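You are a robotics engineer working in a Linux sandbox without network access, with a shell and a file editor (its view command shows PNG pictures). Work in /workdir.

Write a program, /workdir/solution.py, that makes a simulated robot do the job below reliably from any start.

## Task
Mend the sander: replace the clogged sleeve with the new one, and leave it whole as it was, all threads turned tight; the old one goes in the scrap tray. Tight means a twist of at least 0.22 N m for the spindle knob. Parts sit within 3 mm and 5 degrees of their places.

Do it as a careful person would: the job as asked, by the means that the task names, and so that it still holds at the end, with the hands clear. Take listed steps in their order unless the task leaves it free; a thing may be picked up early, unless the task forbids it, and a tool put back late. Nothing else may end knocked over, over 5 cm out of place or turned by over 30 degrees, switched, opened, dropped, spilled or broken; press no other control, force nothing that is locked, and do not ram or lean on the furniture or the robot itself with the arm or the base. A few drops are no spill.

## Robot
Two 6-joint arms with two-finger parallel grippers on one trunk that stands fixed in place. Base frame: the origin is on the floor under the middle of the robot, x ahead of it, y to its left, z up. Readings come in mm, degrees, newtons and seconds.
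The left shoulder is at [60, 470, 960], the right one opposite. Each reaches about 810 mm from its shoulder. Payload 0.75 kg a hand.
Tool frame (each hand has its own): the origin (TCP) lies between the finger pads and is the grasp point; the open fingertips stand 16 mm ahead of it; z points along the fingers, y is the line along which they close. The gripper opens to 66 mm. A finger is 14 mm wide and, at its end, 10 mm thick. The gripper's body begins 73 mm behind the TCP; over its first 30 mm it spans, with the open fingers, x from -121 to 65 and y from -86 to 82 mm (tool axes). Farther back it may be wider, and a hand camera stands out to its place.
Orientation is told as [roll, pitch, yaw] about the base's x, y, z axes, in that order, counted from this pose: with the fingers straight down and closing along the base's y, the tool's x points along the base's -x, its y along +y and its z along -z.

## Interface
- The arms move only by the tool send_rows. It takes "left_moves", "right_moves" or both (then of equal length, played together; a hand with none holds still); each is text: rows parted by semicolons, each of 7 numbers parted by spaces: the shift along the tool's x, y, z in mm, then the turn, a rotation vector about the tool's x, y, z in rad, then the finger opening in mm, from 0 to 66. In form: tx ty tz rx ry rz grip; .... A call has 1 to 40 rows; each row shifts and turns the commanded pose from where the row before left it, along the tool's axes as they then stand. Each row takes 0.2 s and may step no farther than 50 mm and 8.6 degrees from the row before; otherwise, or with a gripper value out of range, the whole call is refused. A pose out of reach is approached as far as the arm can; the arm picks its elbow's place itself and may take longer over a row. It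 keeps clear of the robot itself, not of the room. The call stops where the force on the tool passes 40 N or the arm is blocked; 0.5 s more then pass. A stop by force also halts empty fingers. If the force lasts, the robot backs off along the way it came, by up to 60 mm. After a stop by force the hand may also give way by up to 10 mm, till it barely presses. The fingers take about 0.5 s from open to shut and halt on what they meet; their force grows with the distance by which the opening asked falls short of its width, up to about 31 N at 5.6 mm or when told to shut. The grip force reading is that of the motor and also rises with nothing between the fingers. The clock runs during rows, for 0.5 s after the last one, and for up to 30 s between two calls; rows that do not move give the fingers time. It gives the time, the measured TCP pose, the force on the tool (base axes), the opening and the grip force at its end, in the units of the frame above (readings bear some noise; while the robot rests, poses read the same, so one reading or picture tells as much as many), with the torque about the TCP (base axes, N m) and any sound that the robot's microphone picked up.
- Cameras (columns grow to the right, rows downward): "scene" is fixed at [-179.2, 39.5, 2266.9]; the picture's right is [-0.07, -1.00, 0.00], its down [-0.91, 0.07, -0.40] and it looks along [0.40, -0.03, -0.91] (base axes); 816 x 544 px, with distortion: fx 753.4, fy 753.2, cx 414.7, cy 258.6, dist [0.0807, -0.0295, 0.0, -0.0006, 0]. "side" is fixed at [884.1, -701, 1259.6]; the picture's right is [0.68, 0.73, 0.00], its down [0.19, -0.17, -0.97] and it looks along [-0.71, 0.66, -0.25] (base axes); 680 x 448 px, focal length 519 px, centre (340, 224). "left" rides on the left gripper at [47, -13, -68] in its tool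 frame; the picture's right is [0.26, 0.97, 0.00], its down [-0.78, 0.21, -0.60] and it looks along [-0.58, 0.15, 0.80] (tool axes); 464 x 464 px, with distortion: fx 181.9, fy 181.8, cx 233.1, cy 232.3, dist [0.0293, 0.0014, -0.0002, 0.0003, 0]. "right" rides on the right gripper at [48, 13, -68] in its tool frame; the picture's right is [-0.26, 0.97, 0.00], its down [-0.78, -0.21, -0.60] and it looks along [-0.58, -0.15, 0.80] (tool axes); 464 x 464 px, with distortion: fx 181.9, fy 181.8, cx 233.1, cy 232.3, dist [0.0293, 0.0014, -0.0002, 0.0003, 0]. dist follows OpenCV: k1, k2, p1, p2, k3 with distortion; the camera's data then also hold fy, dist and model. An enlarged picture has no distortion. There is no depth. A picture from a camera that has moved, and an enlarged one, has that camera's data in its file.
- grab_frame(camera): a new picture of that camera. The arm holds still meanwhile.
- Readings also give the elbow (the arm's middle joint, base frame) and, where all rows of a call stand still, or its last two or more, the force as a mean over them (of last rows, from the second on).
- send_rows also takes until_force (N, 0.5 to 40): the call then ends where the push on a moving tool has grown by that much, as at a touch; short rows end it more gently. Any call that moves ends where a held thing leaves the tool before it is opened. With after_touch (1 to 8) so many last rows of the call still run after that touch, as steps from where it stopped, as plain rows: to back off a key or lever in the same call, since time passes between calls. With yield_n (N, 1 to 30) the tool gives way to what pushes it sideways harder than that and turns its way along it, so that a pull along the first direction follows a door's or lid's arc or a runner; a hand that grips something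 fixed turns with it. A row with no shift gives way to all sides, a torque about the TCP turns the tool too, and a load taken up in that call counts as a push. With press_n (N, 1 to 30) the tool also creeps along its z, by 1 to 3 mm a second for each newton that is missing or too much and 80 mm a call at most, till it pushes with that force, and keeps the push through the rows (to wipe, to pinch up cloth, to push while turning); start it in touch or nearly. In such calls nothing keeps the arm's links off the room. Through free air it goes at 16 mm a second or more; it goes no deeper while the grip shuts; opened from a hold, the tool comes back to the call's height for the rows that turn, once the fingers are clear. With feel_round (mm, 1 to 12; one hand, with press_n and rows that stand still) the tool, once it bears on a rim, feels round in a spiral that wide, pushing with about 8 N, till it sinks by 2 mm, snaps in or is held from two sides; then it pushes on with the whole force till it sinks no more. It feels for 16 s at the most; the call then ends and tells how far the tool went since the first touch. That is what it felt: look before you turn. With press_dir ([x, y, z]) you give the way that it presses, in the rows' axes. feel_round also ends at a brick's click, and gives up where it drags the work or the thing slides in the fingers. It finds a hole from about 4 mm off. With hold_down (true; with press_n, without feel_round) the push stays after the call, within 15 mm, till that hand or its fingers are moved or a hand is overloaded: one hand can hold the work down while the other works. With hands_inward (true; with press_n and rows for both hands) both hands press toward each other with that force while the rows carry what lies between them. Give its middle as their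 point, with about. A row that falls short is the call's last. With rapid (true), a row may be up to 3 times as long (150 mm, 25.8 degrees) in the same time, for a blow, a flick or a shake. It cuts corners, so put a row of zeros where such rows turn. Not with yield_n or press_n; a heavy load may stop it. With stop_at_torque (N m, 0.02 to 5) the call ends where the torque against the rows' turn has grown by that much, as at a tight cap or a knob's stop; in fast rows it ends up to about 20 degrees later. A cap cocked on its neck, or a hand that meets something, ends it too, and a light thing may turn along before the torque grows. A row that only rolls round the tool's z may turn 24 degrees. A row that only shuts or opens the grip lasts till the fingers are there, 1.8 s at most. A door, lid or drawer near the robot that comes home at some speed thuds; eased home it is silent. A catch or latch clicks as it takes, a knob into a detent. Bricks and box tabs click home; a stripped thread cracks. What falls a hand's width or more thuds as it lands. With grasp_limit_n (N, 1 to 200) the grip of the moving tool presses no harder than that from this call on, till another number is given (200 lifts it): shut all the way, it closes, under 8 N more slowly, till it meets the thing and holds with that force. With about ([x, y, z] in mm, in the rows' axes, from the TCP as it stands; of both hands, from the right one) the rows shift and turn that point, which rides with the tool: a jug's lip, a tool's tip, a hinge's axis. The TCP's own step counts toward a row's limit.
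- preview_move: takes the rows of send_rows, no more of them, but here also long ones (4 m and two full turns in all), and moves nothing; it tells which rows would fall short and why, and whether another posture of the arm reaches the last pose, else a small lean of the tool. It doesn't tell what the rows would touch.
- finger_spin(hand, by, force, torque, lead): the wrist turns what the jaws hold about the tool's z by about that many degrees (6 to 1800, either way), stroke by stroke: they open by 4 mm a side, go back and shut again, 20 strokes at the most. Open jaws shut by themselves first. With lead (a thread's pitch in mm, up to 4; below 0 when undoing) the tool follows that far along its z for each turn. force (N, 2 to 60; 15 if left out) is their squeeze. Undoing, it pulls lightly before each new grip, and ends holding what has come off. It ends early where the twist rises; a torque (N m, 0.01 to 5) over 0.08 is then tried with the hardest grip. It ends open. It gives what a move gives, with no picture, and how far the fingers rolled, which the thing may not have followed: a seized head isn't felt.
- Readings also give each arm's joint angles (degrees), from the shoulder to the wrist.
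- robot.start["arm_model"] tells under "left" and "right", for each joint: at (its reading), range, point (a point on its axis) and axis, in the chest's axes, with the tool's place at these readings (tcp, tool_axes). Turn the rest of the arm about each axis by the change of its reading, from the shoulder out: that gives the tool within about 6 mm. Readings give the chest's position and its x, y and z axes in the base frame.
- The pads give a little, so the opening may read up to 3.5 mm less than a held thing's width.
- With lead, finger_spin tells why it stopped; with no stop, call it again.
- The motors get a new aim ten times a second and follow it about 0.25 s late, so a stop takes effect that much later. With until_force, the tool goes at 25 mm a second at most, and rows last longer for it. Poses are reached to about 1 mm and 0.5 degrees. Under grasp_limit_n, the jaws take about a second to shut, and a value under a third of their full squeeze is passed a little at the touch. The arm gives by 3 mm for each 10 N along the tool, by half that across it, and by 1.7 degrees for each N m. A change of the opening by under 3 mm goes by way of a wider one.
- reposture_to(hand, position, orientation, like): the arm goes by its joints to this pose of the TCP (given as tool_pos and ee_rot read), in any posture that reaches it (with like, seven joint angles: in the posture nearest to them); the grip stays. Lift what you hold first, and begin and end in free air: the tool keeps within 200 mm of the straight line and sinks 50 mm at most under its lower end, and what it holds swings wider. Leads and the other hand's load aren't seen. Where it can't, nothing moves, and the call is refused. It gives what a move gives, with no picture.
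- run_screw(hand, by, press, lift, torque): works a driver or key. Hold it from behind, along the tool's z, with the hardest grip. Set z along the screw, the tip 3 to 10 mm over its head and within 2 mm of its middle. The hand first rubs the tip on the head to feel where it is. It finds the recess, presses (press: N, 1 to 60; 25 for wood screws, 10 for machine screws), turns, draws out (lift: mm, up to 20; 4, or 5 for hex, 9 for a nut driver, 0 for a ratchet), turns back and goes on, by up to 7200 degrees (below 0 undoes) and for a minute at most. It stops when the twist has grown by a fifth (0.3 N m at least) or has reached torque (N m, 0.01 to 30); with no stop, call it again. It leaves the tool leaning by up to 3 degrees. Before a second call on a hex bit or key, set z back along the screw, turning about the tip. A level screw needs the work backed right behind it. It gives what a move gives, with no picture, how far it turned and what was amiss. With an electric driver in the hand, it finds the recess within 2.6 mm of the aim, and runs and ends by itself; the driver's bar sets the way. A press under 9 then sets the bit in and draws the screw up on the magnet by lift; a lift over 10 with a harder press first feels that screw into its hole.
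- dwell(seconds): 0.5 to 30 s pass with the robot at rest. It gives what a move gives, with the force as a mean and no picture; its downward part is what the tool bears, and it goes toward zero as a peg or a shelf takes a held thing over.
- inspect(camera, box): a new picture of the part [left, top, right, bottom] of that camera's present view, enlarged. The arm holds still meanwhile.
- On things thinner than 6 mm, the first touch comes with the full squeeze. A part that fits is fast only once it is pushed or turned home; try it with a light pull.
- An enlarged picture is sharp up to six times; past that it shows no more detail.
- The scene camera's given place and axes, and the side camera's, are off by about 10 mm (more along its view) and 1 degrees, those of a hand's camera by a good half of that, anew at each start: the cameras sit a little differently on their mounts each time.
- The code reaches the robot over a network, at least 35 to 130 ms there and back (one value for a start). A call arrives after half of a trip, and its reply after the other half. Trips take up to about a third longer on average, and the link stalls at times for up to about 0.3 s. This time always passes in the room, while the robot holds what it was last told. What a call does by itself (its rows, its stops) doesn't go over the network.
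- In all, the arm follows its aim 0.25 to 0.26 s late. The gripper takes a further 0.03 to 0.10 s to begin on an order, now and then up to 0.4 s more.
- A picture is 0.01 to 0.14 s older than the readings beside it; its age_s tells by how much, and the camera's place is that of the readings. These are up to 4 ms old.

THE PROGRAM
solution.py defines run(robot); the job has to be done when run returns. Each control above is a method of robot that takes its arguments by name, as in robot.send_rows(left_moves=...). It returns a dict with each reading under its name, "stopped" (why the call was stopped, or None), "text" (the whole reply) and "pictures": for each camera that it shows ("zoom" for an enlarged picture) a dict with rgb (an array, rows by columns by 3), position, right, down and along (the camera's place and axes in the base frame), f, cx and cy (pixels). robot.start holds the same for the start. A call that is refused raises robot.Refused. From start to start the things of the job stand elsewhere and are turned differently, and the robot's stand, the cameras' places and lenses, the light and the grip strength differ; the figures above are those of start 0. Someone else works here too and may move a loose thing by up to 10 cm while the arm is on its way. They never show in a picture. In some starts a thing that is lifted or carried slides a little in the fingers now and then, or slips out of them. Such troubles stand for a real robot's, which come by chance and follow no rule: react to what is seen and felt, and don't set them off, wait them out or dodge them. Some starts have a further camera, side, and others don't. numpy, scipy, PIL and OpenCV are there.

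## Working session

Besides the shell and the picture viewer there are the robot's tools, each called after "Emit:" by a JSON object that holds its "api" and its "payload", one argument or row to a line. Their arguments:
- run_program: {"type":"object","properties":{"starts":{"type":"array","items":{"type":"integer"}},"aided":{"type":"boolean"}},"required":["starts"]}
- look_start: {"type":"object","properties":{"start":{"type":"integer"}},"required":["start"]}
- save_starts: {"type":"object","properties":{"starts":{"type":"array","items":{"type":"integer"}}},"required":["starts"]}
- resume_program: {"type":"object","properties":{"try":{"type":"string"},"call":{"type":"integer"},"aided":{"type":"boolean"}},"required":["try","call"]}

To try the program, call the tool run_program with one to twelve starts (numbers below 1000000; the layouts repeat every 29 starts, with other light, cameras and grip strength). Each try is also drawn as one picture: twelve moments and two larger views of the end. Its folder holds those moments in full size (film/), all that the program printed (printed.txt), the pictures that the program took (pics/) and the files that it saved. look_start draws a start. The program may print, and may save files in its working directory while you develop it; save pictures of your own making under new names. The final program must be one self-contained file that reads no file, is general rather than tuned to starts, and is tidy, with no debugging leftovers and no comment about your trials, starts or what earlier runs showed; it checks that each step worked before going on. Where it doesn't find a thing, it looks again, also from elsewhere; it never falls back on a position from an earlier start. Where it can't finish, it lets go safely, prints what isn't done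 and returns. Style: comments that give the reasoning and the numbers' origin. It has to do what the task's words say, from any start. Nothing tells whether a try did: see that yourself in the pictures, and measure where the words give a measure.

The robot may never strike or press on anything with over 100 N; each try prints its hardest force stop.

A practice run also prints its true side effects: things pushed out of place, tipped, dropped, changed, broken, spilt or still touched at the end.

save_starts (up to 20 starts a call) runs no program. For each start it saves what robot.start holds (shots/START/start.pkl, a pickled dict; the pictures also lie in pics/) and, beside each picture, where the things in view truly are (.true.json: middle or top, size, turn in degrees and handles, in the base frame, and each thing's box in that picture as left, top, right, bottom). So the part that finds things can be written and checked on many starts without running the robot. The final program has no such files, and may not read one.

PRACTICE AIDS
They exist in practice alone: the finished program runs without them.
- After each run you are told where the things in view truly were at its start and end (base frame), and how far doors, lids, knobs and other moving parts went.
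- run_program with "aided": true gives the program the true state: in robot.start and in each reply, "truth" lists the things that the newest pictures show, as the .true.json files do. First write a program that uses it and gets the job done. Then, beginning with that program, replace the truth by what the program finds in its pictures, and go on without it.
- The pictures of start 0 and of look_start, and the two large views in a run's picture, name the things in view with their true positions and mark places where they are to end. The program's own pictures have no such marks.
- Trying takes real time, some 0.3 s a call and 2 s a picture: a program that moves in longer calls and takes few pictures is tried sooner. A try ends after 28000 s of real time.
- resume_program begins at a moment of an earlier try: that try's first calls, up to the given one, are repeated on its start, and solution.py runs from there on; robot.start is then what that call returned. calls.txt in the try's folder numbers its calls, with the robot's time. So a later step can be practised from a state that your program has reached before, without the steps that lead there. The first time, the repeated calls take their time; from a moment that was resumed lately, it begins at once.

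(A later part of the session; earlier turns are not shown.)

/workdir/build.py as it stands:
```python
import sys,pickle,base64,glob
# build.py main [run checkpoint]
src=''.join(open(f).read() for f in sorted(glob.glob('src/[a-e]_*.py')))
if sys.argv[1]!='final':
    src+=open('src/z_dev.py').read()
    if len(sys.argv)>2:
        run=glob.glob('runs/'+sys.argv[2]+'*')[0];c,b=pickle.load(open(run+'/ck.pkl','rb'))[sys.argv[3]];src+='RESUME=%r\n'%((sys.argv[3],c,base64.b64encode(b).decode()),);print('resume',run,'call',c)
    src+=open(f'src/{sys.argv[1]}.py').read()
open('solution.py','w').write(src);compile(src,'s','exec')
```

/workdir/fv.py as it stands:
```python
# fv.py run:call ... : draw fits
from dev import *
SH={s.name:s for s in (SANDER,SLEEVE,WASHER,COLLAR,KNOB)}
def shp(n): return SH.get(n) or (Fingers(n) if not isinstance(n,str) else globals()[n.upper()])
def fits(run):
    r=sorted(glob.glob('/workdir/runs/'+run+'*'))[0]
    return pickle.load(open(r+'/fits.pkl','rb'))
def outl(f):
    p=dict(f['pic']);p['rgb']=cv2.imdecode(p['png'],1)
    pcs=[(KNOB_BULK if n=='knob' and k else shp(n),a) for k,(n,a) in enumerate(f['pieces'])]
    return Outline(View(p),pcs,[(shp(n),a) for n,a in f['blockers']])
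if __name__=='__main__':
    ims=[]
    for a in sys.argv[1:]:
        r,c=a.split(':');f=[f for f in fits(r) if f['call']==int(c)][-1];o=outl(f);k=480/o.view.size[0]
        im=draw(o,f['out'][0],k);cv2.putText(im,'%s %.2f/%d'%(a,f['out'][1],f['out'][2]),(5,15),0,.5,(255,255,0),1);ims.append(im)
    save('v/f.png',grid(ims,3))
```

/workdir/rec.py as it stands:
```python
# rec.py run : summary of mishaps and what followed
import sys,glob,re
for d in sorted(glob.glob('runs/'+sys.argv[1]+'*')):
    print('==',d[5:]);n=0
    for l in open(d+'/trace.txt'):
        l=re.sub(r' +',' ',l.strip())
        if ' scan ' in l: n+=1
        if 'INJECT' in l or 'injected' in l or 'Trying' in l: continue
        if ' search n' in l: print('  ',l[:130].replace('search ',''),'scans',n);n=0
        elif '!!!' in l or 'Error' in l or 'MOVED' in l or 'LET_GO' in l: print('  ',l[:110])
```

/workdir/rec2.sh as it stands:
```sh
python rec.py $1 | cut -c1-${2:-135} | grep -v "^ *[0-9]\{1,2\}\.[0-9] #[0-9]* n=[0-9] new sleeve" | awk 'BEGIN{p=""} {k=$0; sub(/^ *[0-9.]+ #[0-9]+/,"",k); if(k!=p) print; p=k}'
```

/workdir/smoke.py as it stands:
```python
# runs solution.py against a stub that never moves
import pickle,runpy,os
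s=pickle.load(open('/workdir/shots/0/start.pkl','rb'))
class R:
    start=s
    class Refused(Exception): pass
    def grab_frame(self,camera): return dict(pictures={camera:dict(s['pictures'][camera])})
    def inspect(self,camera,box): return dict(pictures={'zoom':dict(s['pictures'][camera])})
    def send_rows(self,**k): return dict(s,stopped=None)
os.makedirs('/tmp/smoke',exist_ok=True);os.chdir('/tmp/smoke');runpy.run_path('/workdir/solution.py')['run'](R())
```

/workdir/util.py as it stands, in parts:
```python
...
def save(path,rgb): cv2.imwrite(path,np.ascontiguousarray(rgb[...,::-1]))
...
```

Emit:
{"api": "run_program", "payload": {
  "starts": [1000,1001,1002,1003,1004,1005,1006,1007,1008,1009,1010,1011]
}}

```text
start 1000: the program ran to its end; ended at 772 s after 708 calls; force stops 0; side effects: none; picture: runs/031_start1000/film.png
truly, at the start (base frame, mm): spindle sander middle [405.0, 115.0, 984.0], turned -95.0 degrees; new sleeve middle [342.0, -75.0, 926.0], turned 113.0 degrees; drum washer middle [405.0, 115.0, 1047.0], turned -95.0 degrees; spacer collar middle [405.0, 115.0, 1059.0], turned -95.0 degrees; spindle knob middle [405.0, 115.0, 1076.0], turned -95.0 degrees; clogged sleeve middle [405.0, 115.0, 1004.0], turned -95.0 degrees; tray top [478.0, -184.0, 892.0], turned -94.0 degrees; hand brush middle [590.0, -650.0, 939.0], turned -85.0 degrees; scrap tray middle [478.0, -184.0, 903.0], turned -94.0 degrees
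truly, at the end (base frame, mm): spindle sander middle [405.0, 115.0, 984.0], turned -95.0 degrees; new sleeve middle [404.0, 116.0, 1004.0], turned 120.0 degrees; drum washer middle [404.0, 116.0, 1047.0], turned -93.0 degrees; spacer collar middle [404.0, 115.0, 1059.0], turned -91.0 degrees; spindle knob middle [405.0, 115.0, 1076.0], turned -70.0 degrees; clogged sleeve middle [480.0, -185.0, 930.0], turned -140.0 degrees; tray top [478.0, -184.0, 892.0], turned -94.0 degrees; hand brush middle [590.0, -650.0, 939.0], turned -85.0 degrees; scrap tray middle [478.0, -184.0, 903.0], turned -94.0 degrees
The sander is mended; its knob took a twist of 0.45 N m.

start 1001: the program ran to its end; ended at 782 s after 733 calls; force stops 0; side effects: ss collar is still touched; picture: runs/031_start1001/film.png
truly, at the start (base frame, mm): spindle sander middle [382.0, 68.0, 984.0], turned -110.0 degrees; new sleeve middle [340.0, -162.0, 926.0], turned -48.0 degrees; drum washer middle [382.0, 68.0, 1047.0], turned -110.0 degrees; spacer collar middle [382.0, 68.0, 1059.0], turned -110.0 degrees; spindle knob middle [382.0, 68.0, 1076.0], turned -110.0 degrees; clogged sleeve middle [382.0, 68.0, 1004.0], turned -110.0 degrees; tray top [488.0, -279.0, 892.0], turned -99.0 degrees; scrap tray middle [488.0, -279.0, 903.0], turned -99.0 degrees; hand brush middle [590.0, -700.0, 939.0], turned -85.0 degrees
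truly, at the end (base frame, mm): spindle sander middle [378.0, 67.0, 984.0], turned -112.0 degrees; new sleeve middle [379.0, 67.0, 1004.0], turned -19.0 degrees; drum washer middle [378.0, 67.0, 1048.0], turned -104.0 degrees; spacer collar middle [73.0, 74.0, 843.0], turned -51.0 degrees; spindle knob middle [409.0, 132.0, 976.0], turned -23.0 degrees; clogged sleeve middle [485.0, -280.0, 930.0], turned -175.0 degrees; tray top [488.0, -279.0, 892.0], turned -99.0 degrees; scrap tray middle [488.0, -279.0, 903.0], turned -99.0 degrees; hand brush middle [590.0, -700.0, 939.0], turned -85.0 degrees
Trying again: the left arm cannot lift
Trying again: the left arm was stopped (stopped in row 1 (left hand): the held thing left the tool; the commanded pose is now the measured one)
Stopped: the collar is nowhere to be seen. Not done: putting the collar back; screwing the knob on tight.

start 1002: the program ran to its end; ended at 735 s after 710 calls; force stops 0; side effects: none; picture: runs/031_start1002/film.png
truly, at the start (base frame, mm): spindle sander middle [407.0, 136.0, 984.0], turned -110.0 degrees; new sleeve middle [329.0, -71.0, 926.0], turned -33.0 degrees; drum washer middle [407.0, 136.0, 1047.0], turned -110.0 degrees; spacer collar middle [407.0, 136.0, 1059.0], turned -110.0 degrees; spindle knob middle [407.0, 136.0, 1076.0], turned -110.0 degrees; clogged sleeve middle [407.0, 136.0, 1004.0], turned -110.0 degrees; tray top [430.0, -217.0, 892.0], turned -67.0 degrees; scrap tray middle [430.0, -217.0, 903.0], turned -67.0 degrees; hand brush middle [590.0, -650.0, 939.0], turned -85.0 degrees
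truly, at the end (base frame, mm): spindle sander middle [407.0, 136.0, 984.0], turned -110.0 degrees; new sleeve middle [407.0, 135.0, 1004.0], turned -18.0 degrees; drum washer middle [408.0, 136.0, 1047.0], turned -117.0 degrees; spacer collar middle [408.0, 135.0, 1059.0], turned -115.0 degrees; spindle knob middle [407.0, 136.0, 1076.0], turned -17.0 degrees; clogged sleeve middle [430.0, -217.0, 930.0], turned -140.0 degrees; tray top [430.0, -217.0, 892.0], turned -67.0 degrees; scrap tray middle [430.0, -217.0, 903.0], turned -67.0 degrees; hand brush middle [590.0, -650.0, 939.0], turned -85.0 degrees
Trying again: the new sleeve is not where it should be
The sander is mended; its knob took a twist of 0.43 N m.

start 1003: the program ran to its end; ended at 741 s after 710 calls; force stops 0; side effects: none; picture: runs/031_start1003/film.png
truly, at the start (base frame, mm): spindle sander middle [408.0, 123.0, 984.0], turned -92.0 degrees; new sleeve middle [303.0, -135.0, 926.0], turned -83.0 degrees; drum washer middle [408.0, 123.0, 1047.0], turned -92.0 degrees; spacer collar middle [408.0, 123.0, 1059.0], turned -92.0 degrees; spindle knob middle [408.0, 123.0, 1076.0], turned -92.0 degrees; clogged sleeve middle [408.0, 123.0, 1004.0], turned -92.0 degrees; tray top [455.0, -84.0, 892.0], turned 175.0 degrees; hand brush middle [540.0, -700.0, 939.0], turned -85.0 degrees
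truly, at the end (base frame, mm): spindle sander middle [406.0, 122.0, 984.0], turned -93.0 degrees; new sleeve middle [406.0, 122.0, 1004.0], turned -80.0 degrees; drum washer middle [406.0, 122.0, 1047.0], turned -91.0 degrees; spacer collar middle [406.0, 122.0, 1059.0], turned -95.0 degrees; spindle knob middle [406.0, 122.0, 1076.0], turned -15.0 degrees; clogged sleeve middle [452.0, -85.0, 930.0], turned -88.0 degrees; tray top [455.0, -84.0, 892.0], turned 175.0 degrees; hand brush middle [540.0, -700.0, 939.0], turned -85.0 degrees
The sander is mended; its knob took a twist of 0.49 N m.

start 1004: the program ran to its end; ended at 703 s after 676 calls; force stops 0; side effects: none; picture: runs/031_start1004/film.png
truly, at the start (base frame, mm): spindle sander middle [333.0, 85.0, 984.0], turned -93.0 degrees; new sleeve middle [404.0, -88.0, 926.0], turned 110.0 degrees; drum washer middle [333.0, 85.0, 1047.0], turned -93.0 degrees; spacer collar middle [333.0, 85.0, 1059.0], turned -93.0 degrees; spindle knob middle [333.0, 85.0, 1076.0], turned -93.0 degrees; clogged sleeve middle [333.0, 85.0, 1004.0], turned -93.0 degrees; tray top [446.0, -243.0, 892.0], turned -96.0 degrees; scrap tray middle [446.0, -243.0, 903.0], turned -96.0 degrees; hand brush middle [540.0, -700.0, 939.0], turned -85.0 degrees
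truly, at the end (base frame, mm): spindle sander middle [333.0, 91.0, 984.0], turned -93.0 degrees; new sleeve middle [332.0, 91.0, 1004.0], turned 127.0 degrees; drum washer middle [332.0, 91.0, 1047.0], turned -98.0 degrees; spacer collar middle [332.0, 91.0, 1059.0], turned -98.0 degrees; spindle knob middle [333.0, 91.0, 1076.0], turned 11.0 degrees; clogged sleeve middle [442.0, -242.0, 930.0], turned -139.0 degrees; tray top [446.0, -243.0, 892.0], turned -96.0 degrees; scrap tray middle [446.0, -243.0, 903.0], turned -96.0 degrees; hand brush middle [540.0, -700.0, 939.0], turned -85.0 degrees
The sander is mended; its knob took a twist of 0.43 N m.

start 1005: the program ran to its end; ended at 695 s after 666 calls; force stops 0; side effects: none; picture: runs/031_start1005/film.png
truly, at the start (base frame, mm): spindle sander middle [381.0, 137.0, 984.0], turned -112.0 degrees; new sleeve middle [435.0, -68.0, 926.0], turned -14.0 degrees; drum washer middle [381.0, 137.0, 1047.0], turned -112.0 degrees; spacer collar middle [381.0, 137.0, 1059.0], turned -112.0 degrees; spindle knob middle [381.0, 137.0, 1076.0], turned -112.0 degrees; clogged sleeve middle [381.0, 137.0, 1004.0], turned -112.0 degrees; tray top [444.0, -229.0, 892.0], turned -96.0 degrees; scrap tray middle [444.0, -229.0, 903.0], turned -96.0 degrees; hand brush middle [590.0, -650.0, 939.0], turned -85.0 degrees
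truly, at the end (base frame, mm): spindle sander middle [381.0, 137.0, 984.0], turned -112.0 degrees; new sleeve middle [382.0, 137.0, 1004.0], turned 20.0 degrees; drum washer middle [382.0, 136.0, 1047.0], turned -104.0 degrees; spacer collar middle [382.0, 137.0, 1059.0], turned -116.0 degrees; spindle knob middle [381.0, 137.0, 1076.0], turned -18.0 degrees; clogged sleeve middle [445.0, -229.0, 930.0], turned -140.0 degrees; tray top [444.0, -229.0, 892.0], turned -96.0 degrees; scrap tray middle [444.0, -229.0, 903.0], turned -96.0 degrees; hand brush middle [590.0, -650.0, 939.0], turned -85.0 degrees
The sander is mended; its knob took a twist of 0.45 N m.

start 1006: the program ran to its end; ended at 713 s after 703 calls; force stops 0; side effects: none; picture: runs/031_start1006/film.png
truly, at the start (base frame, mm): spindle sander middle [364.0, 81.0, 984.0], turned -76.0 degrees; new sleeve middle [472.0, -130.0, 926.0], turned 38.0 degrees; drum washer middle [364.0, 81.0, 1047.0], turned -76.0 degrees; spacer collar middle [364.0, 81.0, 1059.0], turned -76.0 degrees; spindle knob middle [364.0, 81.0, 1076.0], turned -76.0 degrees; clogged sleeve middle [364.0, 81.0, 1004.0], turned -76.0 degrees; tray top [449.0, -270.0, 892.0], turned -83.0 degrees; scrap tray middle [449.0, -270.0, 903.0], turned -83.0 degrees; hand brush middle [540.0, -700.0, 939.0], turned -85.0 degrees
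truly, at the end (base frame, mm): spindle sander middle [365.0, 86.0, 984.0], turned -74.0 degrees; new sleeve middle [365.0, 86.0, 1004.0], turned 70.0 degrees; drum washer middle [365.0, 86.0, 1047.0], turned -70.0 degrees; spacer collar middle [365.0, 86.0, 1059.0], turned -75.0 degrees; spindle knob middle [365.0, 86.0, 1076.0], turned 31.0 degrees; clogged sleeve middle [446.0, -269.0, 930.0], turned -108.0 degrees; tray top [449.0, -270.0, 892.0], turned -83.0 degrees; scrap tray middle [449.0, -270.0, 903.0], turned -83.0 degrees; hand brush middle [540.0, -700.0, 939.0], turned -85.0 degrees
The sander is mended; its knob took a twist of 0.46 N m.

start 1007: the program ran to its end; ended at 746 s after 690 calls; force stops 0; side effects: none; picture: runs/031_start1007/film.png
truly, at the start (base frame, mm): spindle sander middle [405.0, 175.0, 984.0], turned -68.0 degrees; new sleeve middle [330.0, -15.0, 926.0], turned -17.0 degrees; drum washer middle [405.0, 175.0, 1047.0], turned -68.0 degrees; spacer collar middle [405.0, 175.0, 1059.0], turned -68.0 degrees; spindle knob middle [405.0, 175.0, 1076.0], turned -68.0 degrees; clogged sleeve middle [405.0, 175.0, 1004.0], turned -68.0 degrees; tray top [492.0, -155.0, 892.0], turned -72.0 degrees; hand brush middle [590.0, -600.0, 939.0], turned -85.0 degrees
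truly, at the end (base frame, mm): spindle sander middle [406.0, 179.0, 984.0], turned -66.0 degrees; new sleeve middle [406.0, 179.0, 1004.0], turned -38.0 degrees; drum washer middle [405.0, 179.0, 1047.0], turned -62.0 degrees; spacer collar middle [405.0, 179.0, 1059.0], turned -65.0 degrees; spindle knob middle [406.0, 179.0, 1076.0], turned 28.0 degrees; clogged sleeve middle [485.0, -154.0, 930.0], turned -77.0 degrees; tray top [493.0, -155.0, 892.0], turned -72.0 degrees; hand brush middle [590.0, -600.0, 939.0], turned -85.0 degrees
The sander is mended; its knob took a twist of 0.42 N m.

start 1008: the program ran to its end; ended at 696 s after 693 calls; force stops 0; side effects: none; picture: runs/031_start1008/film.png
truly, at the start (base frame, mm): spindle sander middle [398.0, 112.0, 984.0], turned -87.0 degrees; new sleeve middle [483.0, -44.0, 926.0], turned 99.0 degrees; drum washer middle [398.0, 112.0, 1047.0], turned -87.0 degrees; spacer collar middle [398.0, 112.0, 1059.0], turned -87.0 degrees; spindle knob middle [398.0, 112.0, 1076.0], turned -87.0 degrees; clogged sleeve middle [398.0, 112.0, 1004.0], turned -87.0 degrees; tray top [326.0, -198.0, 892.0], turned -61.0 degrees; scrap tray middle [326.0, -198.0, 903.0], turned -61.0 degrees; hand brush middle [540.0, -700.0, 939.0], turned -85.0 degrees
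truly, at the end (base frame, mm): spindle sander middle [399.0, 113.0, 984.0], turned -87.0 degrees; new sleeve middle [399.0, 113.0, 1004.0], turned 109.0 degrees; drum washer middle [399.0, 113.0, 1047.0], turned -132.0 degrees; spacer collar middle [399.0, 113.0, 1059.0], turned -98.0 degrees; spindle knob middle [399.0, 113.0, 1076.0], turned 35.0 degrees; clogged sleeve middle [329.0, -198.0, 930.0], turned -99.0 degrees; tray top [326.0, -198.0, 892.0], turned -61.0 degrees; scrap tray middle [326.0, -198.0, 903.0], turned -61.0 degrees; hand brush middle [540.0, -700.0, 939.0], turned -85.0 degrees
Trying again: the left arm was stopped (stopped in row 5 (left hand): the held thing left the tool; the commanded pose is now the measured one)
The sander is mended; its knob took a twist of 0.42 N m.

start 1009: the program ran to its end; ended at 711 s after 674 calls; force stops 0; side effects: none; picture: runs/031_start1009/film.png
truly, at the start (base frame, mm): spindle sander middle [398.0, 134.0, 984.0], turned -75.0 degrees; new sleeve middle [302.0, -51.0, 926.0], turned 64.0 degrees; drum washer middle [398.0, 134.0, 1047.0], turned -75.0 degrees; spacer collar middle [398.0, 134.0, 1059.0], turned -75.0 degrees; spindle knob middle [398.0, 134.0, 1076.0], turned -75.0 degrees; clogged sleeve middle [398.0, 134.0, 1004.0], turned -75.0 degrees; tray top [400.0, -215.0, 892.0], turned -69.0 degrees; scrap tray middle [400.0, -215.0, 903.0], turned -69.0 degrees; hand brush middle [590.0, -650.0, 939.0], turned -85.0 degrees
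truly, at the end (base frame, mm): spindle sander middle [398.0, 134.0, 984.0], turned -75.0 degrees; new sleeve middle [398.0, 134.0, 1004.0], turned 43.0 degrees; drum washer middle [398.0, 133.0, 1047.0], turned -74.0 degrees; spacer collar middle [398.0, 134.0, 1059.0], turned -54.0 degrees; spindle knob middle [398.0, 134.0, 1076.0], turned 24.0 degrees; clogged sleeve middle [402.0, -214.0, 930.0], turned -64.0 degrees; tray top [400.0, -215.0, 892.0], turned -69.0 degrees; scrap tray middle [400.0, -215.0, 903.0], turned -69.0 degrees; hand brush middle [590.0, -650.0, 939.0], turned -85.0 degrees
The sander is mended; its knob took a twist of 0.44 N m.

start 1010: the program ran to its end; ended at 687 s after 683 calls; force stops 0; side effects: none; picture: runs/031_start1010/film.png
truly, at the start (base frame, mm): spindle sander middle [358.0, 86.0, 984.0], turned -76.0 degrees; new sleeve middle [330.0, -123.0, 926.0], turned -70.0 degrees; drum washer middle [358.0, 86.0, 1047.0], turned -76.0 degrees; spacer collar middle [358.0, 86.0, 1059.0], turned -76.0 degrees; spindle knob middle [358.0, 86.0, 1076.0], turned -76.0 degrees; clogged sleeve middle [358.0, 86.0, 1004.0], turned -76.0 degrees; tray top [321.0, -265.0, 892.0], turned -102.0 degrees; scrap tray middle [321.0, -265.0, 903.0], turned -102.0 degrees; hand brush middle [540.0, -700.0, 939.0], turned -85.0 degrees
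truly, at the end (base frame, mm): spindle sander middle [358.0, 86.0, 984.0], turned -76.0 degrees; new sleeve middle [357.0, 86.0, 1004.0], turned -87.0 degrees; drum washer middle [357.0, 86.0, 1047.0], turned -71.0 degrees; spacer collar middle [357.0, 86.0, 1059.0], turned -75.0 degrees; spindle knob middle [358.0, 86.0, 1076.0], turned 13.0 degrees; clogged sleeve middle [321.0, -269.0, 930.0], turned -76.0 degrees; tray top [321.0, -265.0, 892.0], turned -102.0 degrees; scrap tray middle [321.0, -265.0, 903.0], turned -102.0 degrees; hand brush middle [540.0, -700.0, 939.0], turned -85.0 degrees
The sander is mended; its knob took a twist of 0.50 N m.

start 1011: the program ran to its end; ended at 698 s after 682 calls; force stops 0; side effects: none; picture: runs/031_start1011/film.png
truly, at the start (base frame, mm): spindle sander middle [408.0, 155.0, 984.0], turned -91.0 degrees; new sleeve middle [483.0, -21.0, 926.0], turned 54.0 degrees; drum washer middle [408.0, 155.0, 1047.0], turned -91.0 degrees; spacer collar middle [408.0, 155.0, 1059.0], turned -91.0 degrees; spindle knob middle [408.0, 155.0, 1076.0], turned -91.0 degrees; clogged sleeve middle [408.0, 155.0, 1004.0], turned -91.0 degrees; tray top [344.0, -176.0, 892.0], turned -86.0 degrees; scrap tray middle [344.0, -176.0, 903.0], turned -86.0 degrees; hand brush middle [590.0, -650.0, 939.0], turned -85.0 degrees
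truly, at the end (base frame, mm): spindle sander middle [405.0, 158.0, 984.0], turned -90.0 degrees; new sleeve middle [405.0, 158.0, 1004.0], turned 89.0 degrees; drum washer middle [405.0, 158.0, 1047.0], turned -91.0 degrees; spacer collar middle [405.0, 158.0, 1059.0], turned -91.0 degrees; spindle knob middle [405.0, 158.0, 1076.0], turned 25.0 degrees; clogged sleeve middle [348.0, -176.0, 930.0], turned -108.0 degrees; tray top [344.0, -176.0, 892.0], turned -86.0 degrees; scrap tray middle [344.0, -176.0, 903.0], turned -86.0 degrees; hand brush middle [590.0, -650.0, 939.0], turned -85.0 degrees
The sander is mended; its knob took a twist of 0.44 N m.
```

View /workdir/runs/031_start1001/film.png

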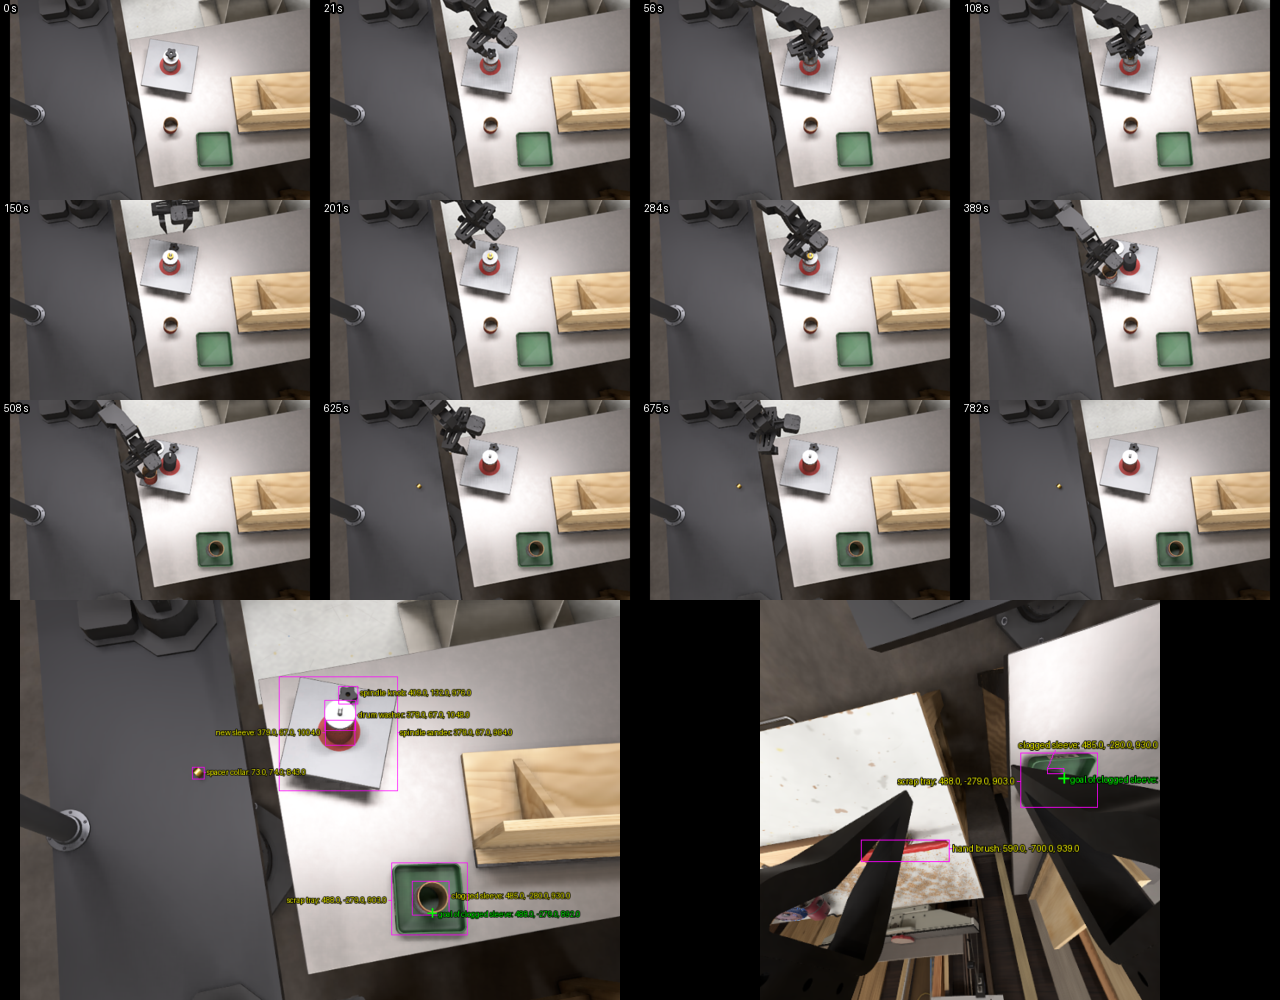

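```bash
cd /workdir; ls runs/031_start1001 runs/031_start1001/pics | head -20; wc -l runs/031_start1001/calls.txt; grep -n -i "left the tool\|stop" runs/031_start1001/calls.txt | cut -c1-200 | head; sed -n 500,505p runs/031_start1001/calls.txt | cut -c1-400
```

```text
runs/031_start1001:
calls.txt
film
film.png
pics
printed.txt
solution.py

runs/031_start1001/pics:
000_left.json
000_left.png
000_right.json
000_right.png
000_scene.json
000_scene.png
000_side.json
000_side.png
001_scene.json
001_scene.png
002_scene.json
733 runs/031_start1001/calls.txt
500 533.4 s grab_frame
501 534.8 s send_rows
502 535.6 s send_rows
503 536.3 s send_rows
504 537.1 s send_rows
505 537.9 s send_rows
```

```bash
cd /workdir && cp solution.py final_031.py && python build.py m1 && python smoke.py | cut -c1-80
```

```text
Stopped: the right arm does not get where it is sent. Not done: finding sander, 
```

Emit:
{"api": "run_program", "payload": {
  "starts": [1001,1008],
  "aided": true
}}

```text
start 1001: the program ran to its end; ended at 749 s after 742 calls; force stops 0; side effects: none; picture: runs/032_start1001/film.png
truly, at the start (base frame, mm): spindle sander middle [382.0, 68.0, 984.0], turned -110.0 degrees; new sleeve middle [340.0, -162.0, 926.0], turned -48.0 degrees; drum washer middle [382.0, 68.0, 1047.0], turned -110.0 degrees; spacer collar middle [382.0, 68.0, 1059.0], turned -110.0 degrees; spindle knob middle [382.0, 68.0, 1076.0], turned -110.0 degrees; clogged sleeve middle [382.0, 68.0, 1004.0], turned -110.0 degrees; tray top [488.0, -279.0, 892.0], turned -99.0 degrees; scrap tray middle [488.0, -279.0, 903.0], turned -99.0 degrees; hand brush middle [590.0, -700.0, 939.0], turned -85.0 degrees
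truly, at the end (base frame, mm): spindle sander middle [376.0, 66.0, 984.0], turned -113.0 degrees; new sleeve middle [375.0, 67.0, 1004.0], turned -18.0 degrees; drum washer middle [375.0, 67.0, 1047.0], turned -126.0 degrees; spacer collar middle [376.0, 66.0, 1059.0], turned -115.0 degrees; spindle knob middle [376.0, 66.0, 1076.0], turned -8.0 degrees; clogged sleeve middle [484.0, -281.0, 930.0], turned -169.0 degrees; tray top [488.0, -279.0, 892.0], turned -99.0 degrees; scrap tray middle [488.0, -279.0, 903.0], turned -99.0 degrees; hand brush middle [590.0, -700.0, 939.0], turned -85.0 degrees
The sander is mended; its knob took a twist of 0.45 N m.

start 1008: the program ran to its end; ended at 683 s after 684 calls; force stops 0; side effects: none; picture: runs/032_start1008/film.png
truly, at the start (base frame, mm): spindle sander middle [398.0, 112.0, 984.0], turned -87.0 degrees; new sleeve middle [483.0, -44.0, 926.0], turned 99.0 degrees; drum washer middle [398.0, 112.0, 1047.0], turned -87.0 degrees; spacer collar middle [398.0, 112.0, 1059.0], turned -87.0 degrees; spindle knob middle [398.0, 112.0, 1076.0], turned -87.0 degrees; clogged sleeve middle [398.0, 112.0, 1004.0], turned -87.0 degrees; tray top [326.0, -198.0, 892.0], turned -61.0 degrees; scrap tray middle [326.0, -198.0, 903.0], turned -61.0 degrees; hand brush middle [540.0, -700.0, 939.0], turned -85.0 degrees
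truly, at the end (base frame, mm): spindle sander middle [399.0, 113.0, 984.0], turned -87.0 degrees; new sleeve middle [399.0, 113.0, 1004.0], turned 100.0 degrees; drum washer middle [399.0, 113.0, 1047.0], turned -88.0 degrees; spacer collar middle [399.0, 113.0, 1059.0], turned -67.0 degrees; spindle knob middle [399.0, 113.0, 1076.0], turned 20.0 degrees; clogged sleeve middle [326.0, -198.0, 930.0], turned -96.0 degrees; tray top [326.0, -198.0, 892.0], turned -61.0 degrees; scrap tray middle [326.0, -198.0, 903.0], turned -61.0 degrees; hand brush middle [540.0, -700.0, 939.0], turned -85.0 degrees
The sander is mended; its knob took a twist of 0.44 N m.
```

```bash
cd /workdir; head -c 300 solution.py; echo; grep -c "development hooks" solution.py; ./rec2.sh 032 2>&1 | cut -c1-170; cat runs/031_start1001/printed.txt; grep -n "rise n=" runs/032_start1001/trace.txt | cut -c1-150
```

```text
"""Changes the sleeve of a spindle sander.

On the spindle sit, from the bottom up: the sleeve on its drum, a washer, a collar and a star knob. The left hand
unscrews the knob and parks the three small parts on the sander's table. The sleeves change hands on that table,
since the right arm is the on
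1
== 032_start1001
   90.4 #71 MOVED spindle sander [-4,-1,0] -2.0
== 032_start1008
Trying again: the left arm cannot lift
Trying again: the left arm was stopped (stopped in row 1 (left hand): the held thing left the tool; the commanded pose is now the measured one)
Stopped: the collar is nowhere to be seen. Not done: putting the collar back; screwing the knob on tight.
107:135.1 #113    rise n=2 tip[1.2,-1.1,140.5] gap 36.0/33 F[-3,2,-3] tw-0.02 q[-55,14,64,8,75,-14]
120:156.7 #134    rise n=3 tip[6.1,67.0,39.7] gap 54.9/0 F[-1,-0,-2] tw-0.01 q[-37,14,84,-19,66,54]
141:179.2 #158    rise n=3 tip[1.4,-1.0,135.6] gap 19.6/33 F[-3,2,-3] tw-0.01 q[-52,13,66,1,74,1]
155:199.9 #182    rise n=3 tip[-71.2,-1.0,34.1] gap 37.7/0 F[-0,-0,-2] tw0.00 q[-62,3,99,15,55,-30]
176:225.4 #211    rise n=4 tip[2.8,-0.7,132.9] gap 54.7/33 F[-4,2,-3] tw-0.01 q[-52,14,65,2,75,1]
190:243.4 #229    rise n=3 tip[-59.6,60.0,27.6] gap 66.2/0 F[1,-1,-1] tw-0.01 q[-44,-0,104,-12,53,33]
210:267.7 #256    rise n=7 tip[1.9,-1.2,172.2] gap 53.6/9 F[-4,2,-3] tw-0.01 q[-52,18,52,1,86,1]
224:283.3 #275    rise n=4 tip[-60.6,-61.9,91.9] gap 66.2/0 F[0,-1,-2] tw-0.03 q[-65,9,80,8,65,-14]
248:309.7 #298    rise n=2 tip[-61.1,-58.8,64.2] gap 53.5/9 F[-0,0,-2] tw0.03 q[64,23,64,-0,68,-1]
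268:343.5 #329    rise n=5 tip[243.2,-263.4,19.7] gap 65.4/0 F[1,1,-1] tw-0.02 q[28,7,96,-13,55,29]
286:366.2 #349    rise n=3 tip[60.0,-214.3,-17.4] gap 53.9/9 F[0,0,-2] tw0.04 q[48,2,107,-2,52,3]
299:384.3 #368    rise n=3 tip[-63.5,-62.1,93.6] gap 65.9/0 F[-0,-4,-1] tw0.02 q[65,30,45,-1,87,1]
322:411.4 #392    rise n=4 tip[-62.7,-68.4,60.6] gap 53.0/8 F[-1,-0,-2] tw0.00 q[-63,10,84,1,60,1]
348:455.1 #449    rise n=5 tip[1.9,-1.4,93.9] gap 66.0/0 F[1,1,-3] tw-0.01 q[-53,14,73,2,68,-1]
368:481.4 #476    rise n=2 tip[-59.7,61.3,19.7] gap 53.2/34 F[1,-0,-2] tw-0.02 q[-45,-0,106,-9,50,25]
400:521.5 #533    rise n=2 tip[2.8,-0.9,106.5] gap 65.8/0 F[-3,1,-2] tw-0.00 q[-53,15,68,2,73,-1]
421:540.3 #556    rise n=3 tip[-70.7,-2.8,24.0] gap 20.1/33 F[0,1,-4] tw-0.02 q[-60,3,101,11,51,-20]
443:568.8 #594    rise n=3 tip[4.7,-2.2,122.2] gap 37.5/0 F[-4,1,-2] tw-0.01 q[-53,13,68,2,71,-1]
465:593.2 #622      rise n=3 tip[6.2,65.2,26.0] gap 36.0/32 F[1,-1,-1] tw0.03 q[-38,14,86,-20,64,55]
489:616.9 #653      rise n=3 tip[3.3,-2.7,147.2] gap 55.9/0 F[-4,2,-3] tw-0.01 q[-53,14,62,2,77,-0]
573:740.1 #737    rise n=1 tip[-2.3,1.2,149.7] gap 54.3/0 F[-2,2,-2] tw0.00 q[-53,21,50,2,91,-2]
```

```bash
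cd /workdir && sed -n 95,260p runs/031_start1001/calls.txt | awk '{printf "%s:%s:%s ", $1,$2,substr($4,1,4)} END{print ""}' | fold -w 200; ls runs/031_start1001/pics | wc -l; ls runs/031_start1001/pics | grep png | sed -n 30,90p | tr '\n' ' '; ls runs/031_start1001/film
```

```text
95:124.9:send 96:126.0:send 97:126.0:insp 98:126.1:grab 99:130.1:send 100:131.7:send 101:132.5:send 102:133.4:send 103:133.4:insp 104:133.5:grab 105:134.6:send 106:135.5:send 107:137.2:send 108:138.8:
send 109:139.6:send 110:140.3:send 111:141.1:send 112:141.9:send 113:142.9:send 114:143.8:send 115:144.8:send 116:146.0:send 117:146.1:insp 118:146.2:grab 119:149.7:send 120:151.4:send 121:154.5:send 
122:155.3:send 123:156.1:send 124:157.3:send 125:157.4:insp 126:157.4:grab 127:159.2:send 128:160.0:send 129:160.1:insp 130:160.2:grab 131:161.6:send 132:162.3:send 133:163.3:send 134:164.3:send 135:1
65.4:send 136:166.6:send 137:167.3:send 138:168.3:send 139:169.3:send 140:170.2:send 141:172.1:send 142:172.1:grab 143:172.4:insp 144:173.2:grab 145:173.3:insp 146:174.9:insp 147:176.9:insp 148:178.1:
insp 149:179.5:insp 150:180.7:insp 151:186.8:send 152:186.9:grab 153:187.7:insp 154:187.8:grab 155:188.0:insp 156:188.4:insp 157:188.8:insp 158:189.2:insp 159:189.5:insp 160:189.9:insp 161:190.4:insp 
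162:191.0:insp 163:191.6:insp 164:192.1:insp 165:192.4:insp 166:192.7:insp 167:193.1:insp 168:193.4:insp 169:193.9:insp 170:194.2:insp 171:194.6:insp 172:195.0:insp 173:195.3:insp 174:195.7:insp 175:1
96.0:insp 176:196.4:insp 177:196.7:insp 178:197.0:insp 179:197.4:insp 180:201.3:send 181:201.4:grab 182:201.8:insp 183:202.6:grab 184:202.7:insp 185:203.9:insp 186:205.6:insp 187:207.0:insp 188:208.5:
insp 189:210.0:insp 190:211.4:insp 191:213.0:insp 192:214.0:insp 193:215.2:insp 194:219.2:send 195:219.3:grab 196:219.7:insp 197:220.5:grab 198:220.6:insp 199:222.5:insp 200:224.4:insp 201:226.0:insp 
202:227.5:insp 203:228.9:insp 204:229.9:insp 205:231.8:insp 206:233.3:insp 207:239.0:send 208:239.1:grab 209:239.4:insp 210:240.7:grab 211:240.8:insp 212:242.6:insp 213:244.3:insp 214:246.0:insp 215:2
47.6:insp 216:249.2:insp 217:250.8:insp 218:251.7:insp 219:253.0:insp 220:259.1:send 221:263.0:send 222:263.0:grab 223:263.7:insp 224:269.1:send 225:273.8:send 226:274.6:send 227:275.5:send 228:276.3:
send 229:277.3:send 230:277.4:insp 231:277.4:grab 232:279.2:send 233:280.0:send 234:280.1:insp 235:280.1:grab 236:281.3:send 237:282.1:send 238:282.9:send 239:283.6:send 240:284.4:send 241:285.2:send 
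242:286.2:send 243:287.1:send 244:288.3:send 245:289.1:send 246:289.2:insp 247:289.2:grab 248:290.6:send 249:292.2:send 250:293.8:send 251:294.6:send 252:294.6:insp 253:294.7:grab 254:296.3:send 255:2
97.2:send 256:298.0:send 257:298.8:send 258:299.6:send 259:301.3:send 260:302.3:send 
650
077_left.png 085_zoom.png 086_left.png 096_zoom.png 097_left.png 103_zoom.png 104_left.png 107_zoom.png 108_left.png 116_zoom.png 118_left.png 124_zoom.png 125_left.png 139_zoom.png 140_left.png 148_zoom.png 149_left.png 153_zoom.png 154_left.png 167_left.png 168_zoom.png 169_left.png 170_zoom.png 171_zoom.png 172_zoom.png 173_zoom.png 175_zoom.png 176_zoom.png 178_scene.png 179_zoom.png 180_scene.png 181_zoom.png 182_zoom.png 183_zoom.png 184_zoom.png 185_zoom.png 186_zoom.png 187_zoom.png 188_zoom.png 189_zoom.png 190_zoom.png 191_zoom.png 192_zoom.png 193_zoom.png 194_zoom.png 195_zoom.png 196_zoom.png 197_zoom.png 198_zoom.png 199_zoom.png 200_zoom.png 201_zoom.png 202_zoom.png 203_zoom.png 204_zoom.png 205_zoom.png 208_left.png 209_zoom.png 210_left.png 211_zoom.png 212_zoom.png 00_0s.png
01_21s.png
02_56s.png
03_108s.png
04_150s.png
05_201s.png
06_284s.png
07_389s.png
08_508s.png
09_625s.png
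10_675s.png
11_782s.png
```

```bash
cd /workdir && python - <<'E'
from PIL import Image,ImageDraw
d='runs/031_start1001/pics/'
n=['148_zoom','153_zoom','154_left','167_left','168_zoom','169_left']
im=Image.new('RGB',(3*464,2*464))
for k,f in enumerate(n):
    i=Image.open(d+f+'.png').convert('RGB').resize((464,464));ImageDraw.Draw(i).text((5,5),f,fill='yellow');im.paste(i,(k%3*464,k//3*464))
im.save('v/m.png')
E
sed -n 125,142p runs/032_start1001/trace.txt | cut -c1-170
```

```text
156.7 #136    plan left cost 6.1 q[-52,13,74,2,66,1] local 26 up[0.00,-0.00,1.00]
161.6 #139    settle True n=3 [0.6,0.7,0.2] tip[6.1,66.1,135.0] gap 54.9/0 F[2,1,2] tw0.01 q[-38,14,65,-17,84,47]
164.9 #140    LONG left 68 [-1,2,-4] to [3,-2,136]
164.9 #140    settle True n=1 [2.3,3.6,0.8] tip[1.5,0.4,131.9] gap 54.9/0 F[-1,2,-0] tw0.02 q[-52,14,64,1,76,1]
168.1 #144    settle True n=4 [0.6,1.6,0.4] tip[2.1,-1.8,123.6] gap 54.9/0 F[3,-3,2] tw-0.00 q[-53,14,67,2,73,1]
169.2 #145    grip tip[2.3,-1.9,125.7] gap 38.0/0 F[5,-1,1] tw0.02 q[-53,14,67,2,73,1]
169.2 #147    sight True 0.95/299 d[-1.1,-1.8,0.3][-0.6,-0.1,-0.5] patch[1.7,0.7,-0.5]
169.2 #147    spot True 1.00/66 d[-0.0,-0.1,0.1][0.2,0.1,-0.0] collar [-0.1,0.0,86.1] y0 l0.3 TRUE[-0,1,86] y54 t0
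169.2 #147    plan left cost 5.9 q[-52,13,75,1,66,2] local 26 up[0.00,-0.00,1.00]
171.1 #148    settle True n=1 [0.7,0.9,0.1] tip[3.3,-1.6,113.1] gap 38.0/0 F[5,-1,1] tw-0.00 q[-52,13,70,1,71,2]
171.9 #149    settle True n=1 [0.7,0.2,0.1] tip[2.0,-1.2,104.0] gap 38.0/0 F[4,-2,1] tw0.01 q[-52,13,72,1,69,2]
171.9 #151    sight True 0.92/291 d[-0.4,0.1,-0.6][-0.1,0.1,0.2] patch[1.4,0.5,0.0]
171.9 #151    spot True 0.98/64 d[0.0,-0.1,0.1][0.2,0.2,0.0] collar [-0.1,0.0,86.2] y0 l0.3 TRUE[-0,1,86] y54 t0
173.3 #152    settle True n=1 [0.3,0.8,0.2] tip[2.8,-1.6,94.6] gap 38.0/0 F[4,-3,2] tw0.02 q[-52,13,74,1,67,2]
174.8 #154    settle True n=2 [0.1,0.6,0.2] tip[2.5,-1.4,90.5] gap 38.0/0 F[3,-2,2] tw0.03 q[-52,13,75,1,66,1]
175.9 #155    grip tip[2.8,-1.6,89.6] gap 19.9/33 F[4,-2,2] tw-0.04 q[-52,13,75,1,66,1]
179.2 #158    rise n=3 tip[1.4,-1.0,135.6] gap 19.6/33 F[-3,2,-3] tw-0.01 q[-52,13,66,1,74,1]
179.2 #160    sight True 0.92/255 d[1.0,0.4,-0.2][0.0,-0.2,-0.1] patch[0.9,0.3,0.1]
```

View /workdir/v/m.png

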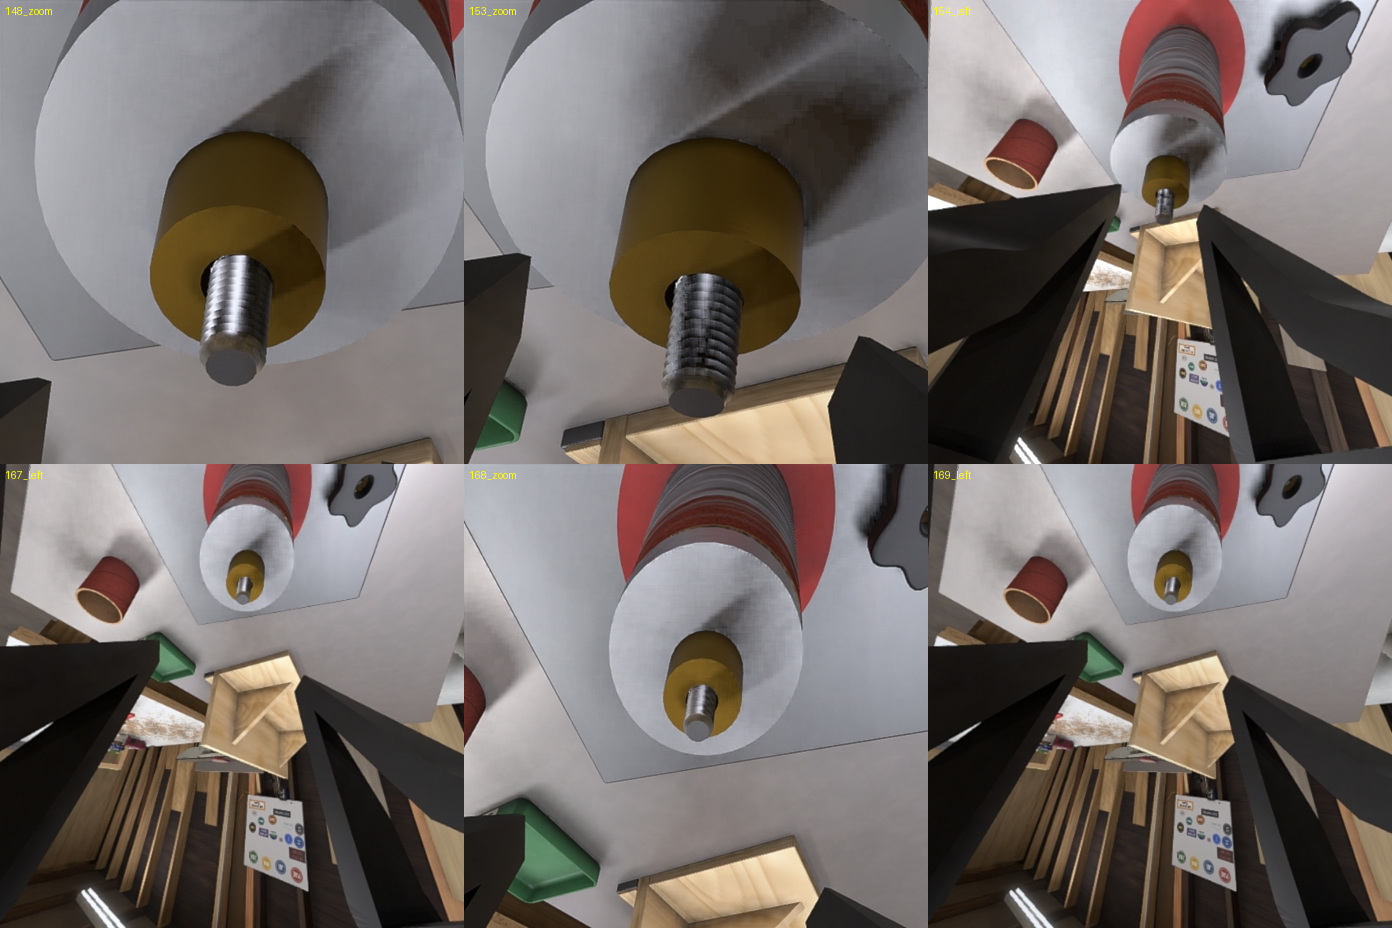

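```bash
cd /workdir && cat sv.py col2.py | head -70; for f in runs/02[5-9]*/trace.txt runs/030*/trace.txt; do grep -h "search n=.* collar\|collar is nowhere" $f | head -3 | sed -E "s/.*search (n=[0-9]+) collar.*TRUE/\1 /; s/.*Trouble//" | tr '\n' ';' | sed "s|^\(.\)|${f:5:12} \1|;s/;$/\n/"; done
```

```text
# sv.py run:call ... : redo scans and draw the best fit
from fv import *
SH['tray']=SCRAP_TRAY
def scans(run): return pickle.load(open(sorted(glob.glob('/workdir/runs/'+run+'*'))[0]+'/scans.pkl','rb'))
def setup(s):
    p=dict(s['pic']);p['rgb']=cv2.imdecode(p['png'],1);return View(p),[(shp(n),a) for n,a in s['blockers']]
if __name__=='__main__':
    ims=[]
    for a in sys.argv[1:]:
        r,c=a.split(':');s=[f for f in scans(r) if f['call']==int(c)][-1];v,b=setup(s);sh=SH[s['shape']]
        o=scan(v,s['camera'],sh,b,s['guesses']);k=480/v.size[0];im=cv2.resize(v.rgb.astype(np.uint8),(480,480))
        if o: im=draw(Outline(v,[(sh,pose())],b),inv(s['camera'])@o[0],k);im=cv2.resize(im,(480,480))
        cv2.putText(im,'%s %d'%(a,len(o)),(5,15),0,.5,(255,255,0),1);ims.append(im)
    save('v/f.png',grid(ims,3))
from sv import *
ims=[]
for a in sys.argv[1:]:
    r,c=a.split(':');s=[f for f in scans(r) if f['call']==int(c)][-1];v,b=setup(s);sh=SH[s['shape']]
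    k=400/v.size[0];im=cv2.resize(v.rgb.astype(np.uint8),None,fx=k,fy=k)
    for o in scan(v,s['camera'],sh,b,s['guesses']): draw(Outline(v,[(sh,pose())],b),inv(s['camera'])@o,k,im=im)
    ims.append(im)
save('v/f.png',grid(ims,3))
025_start18/ n=2 [0,0,86] y40 t0
025_start6/t n=3 [-52,-23,0] y56 t180
027_start20/ n=3 [-72,1,0] y7 t0
027_start23/ n=13 [-69,-1,3] y29 t90
027_start24/ n=3 [-72,-4,0] y7 t0
027_start25/ n=3 [-72,3,0] y56 t0
027_start26/ n=3 [-70,-1,0] y6 t0;n=22 [-199,-170,-78] y47 t180;n=23 [-199,-170,-78] y47 t180
027_start27/ n=31 [-27,443,-226] y29 t0;n=24 [-27,443,-226] y29 t0;n=13 [-27,443,-226] y29 t0
028_start102 n=4 [-76,1,0] y53 t0;n=4 [-75,4,0] y56 t0
028_start103 n=4 [-73,-1,0] y70 t0;n=4 [167,-65,-78] y69 t180
028_start104 n=4 [-69,-6,0] y56 t0;n=47 [-48,-49,0] y42 t0;n=4 [7,-38,3] y56 t90
028_start105 n=4 [-70,-2,0] y61 t0;n=2 [0,0,86] y47 t0
028_start106 n=4 [-59,-5,0] y68 t0;n=4 [-43,-11,3] y42 t90;n=4 [-43,-11,3] y42 t90
028_start49/ n=4 [-70,-3,0] y11 t0;n=22 [-40,58,0] y37 t0
028_start55/ n=4 [-73,-3,0] y5 t0;n=47 [-76,-1,0] y5 t0
029_start102 n=4 [-71,-1,0] y63 t0;n=4 [-71,-2,0] y64 t0
029_start104 n=4 [-73,-2,0] y55 t0;n=2 [-1,-0,86] y46 t0
029_start106  the collar is nowhere to be seen;372.4 #255  PRINT Stopped: the collar is nowhere to be seen. Not done: taking the collar off; taking the washer off; putting the clogged sleeve in the scrap tray; putting the new sleeve on; putting the washer back; putting the collar back; screwing the knob on tight.
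029_start107 n=4 [-230,-258,-78] y22 t0;n=2 [-231,-257,-78] y22 t0
029_start108 n=4 [-72,-4,0] y5 t0;n=13 [-0,-0,86] y53 t0
029_start110 n=4 [-72,-8,0] y2 t0;n=13 [-24,1,86] y67 t0;n=18 [-24,1,86] y67 t0
029_start111 n=47 [-70,45,0] y49 t180;n=4 [-72,18,0] y1 t180
029_start113 n=2 [0,-0,86] y57 t0;n=16 [-73,-5,0] y48 t180
030_start116 n=87 [0,0,86] y46 t0
```

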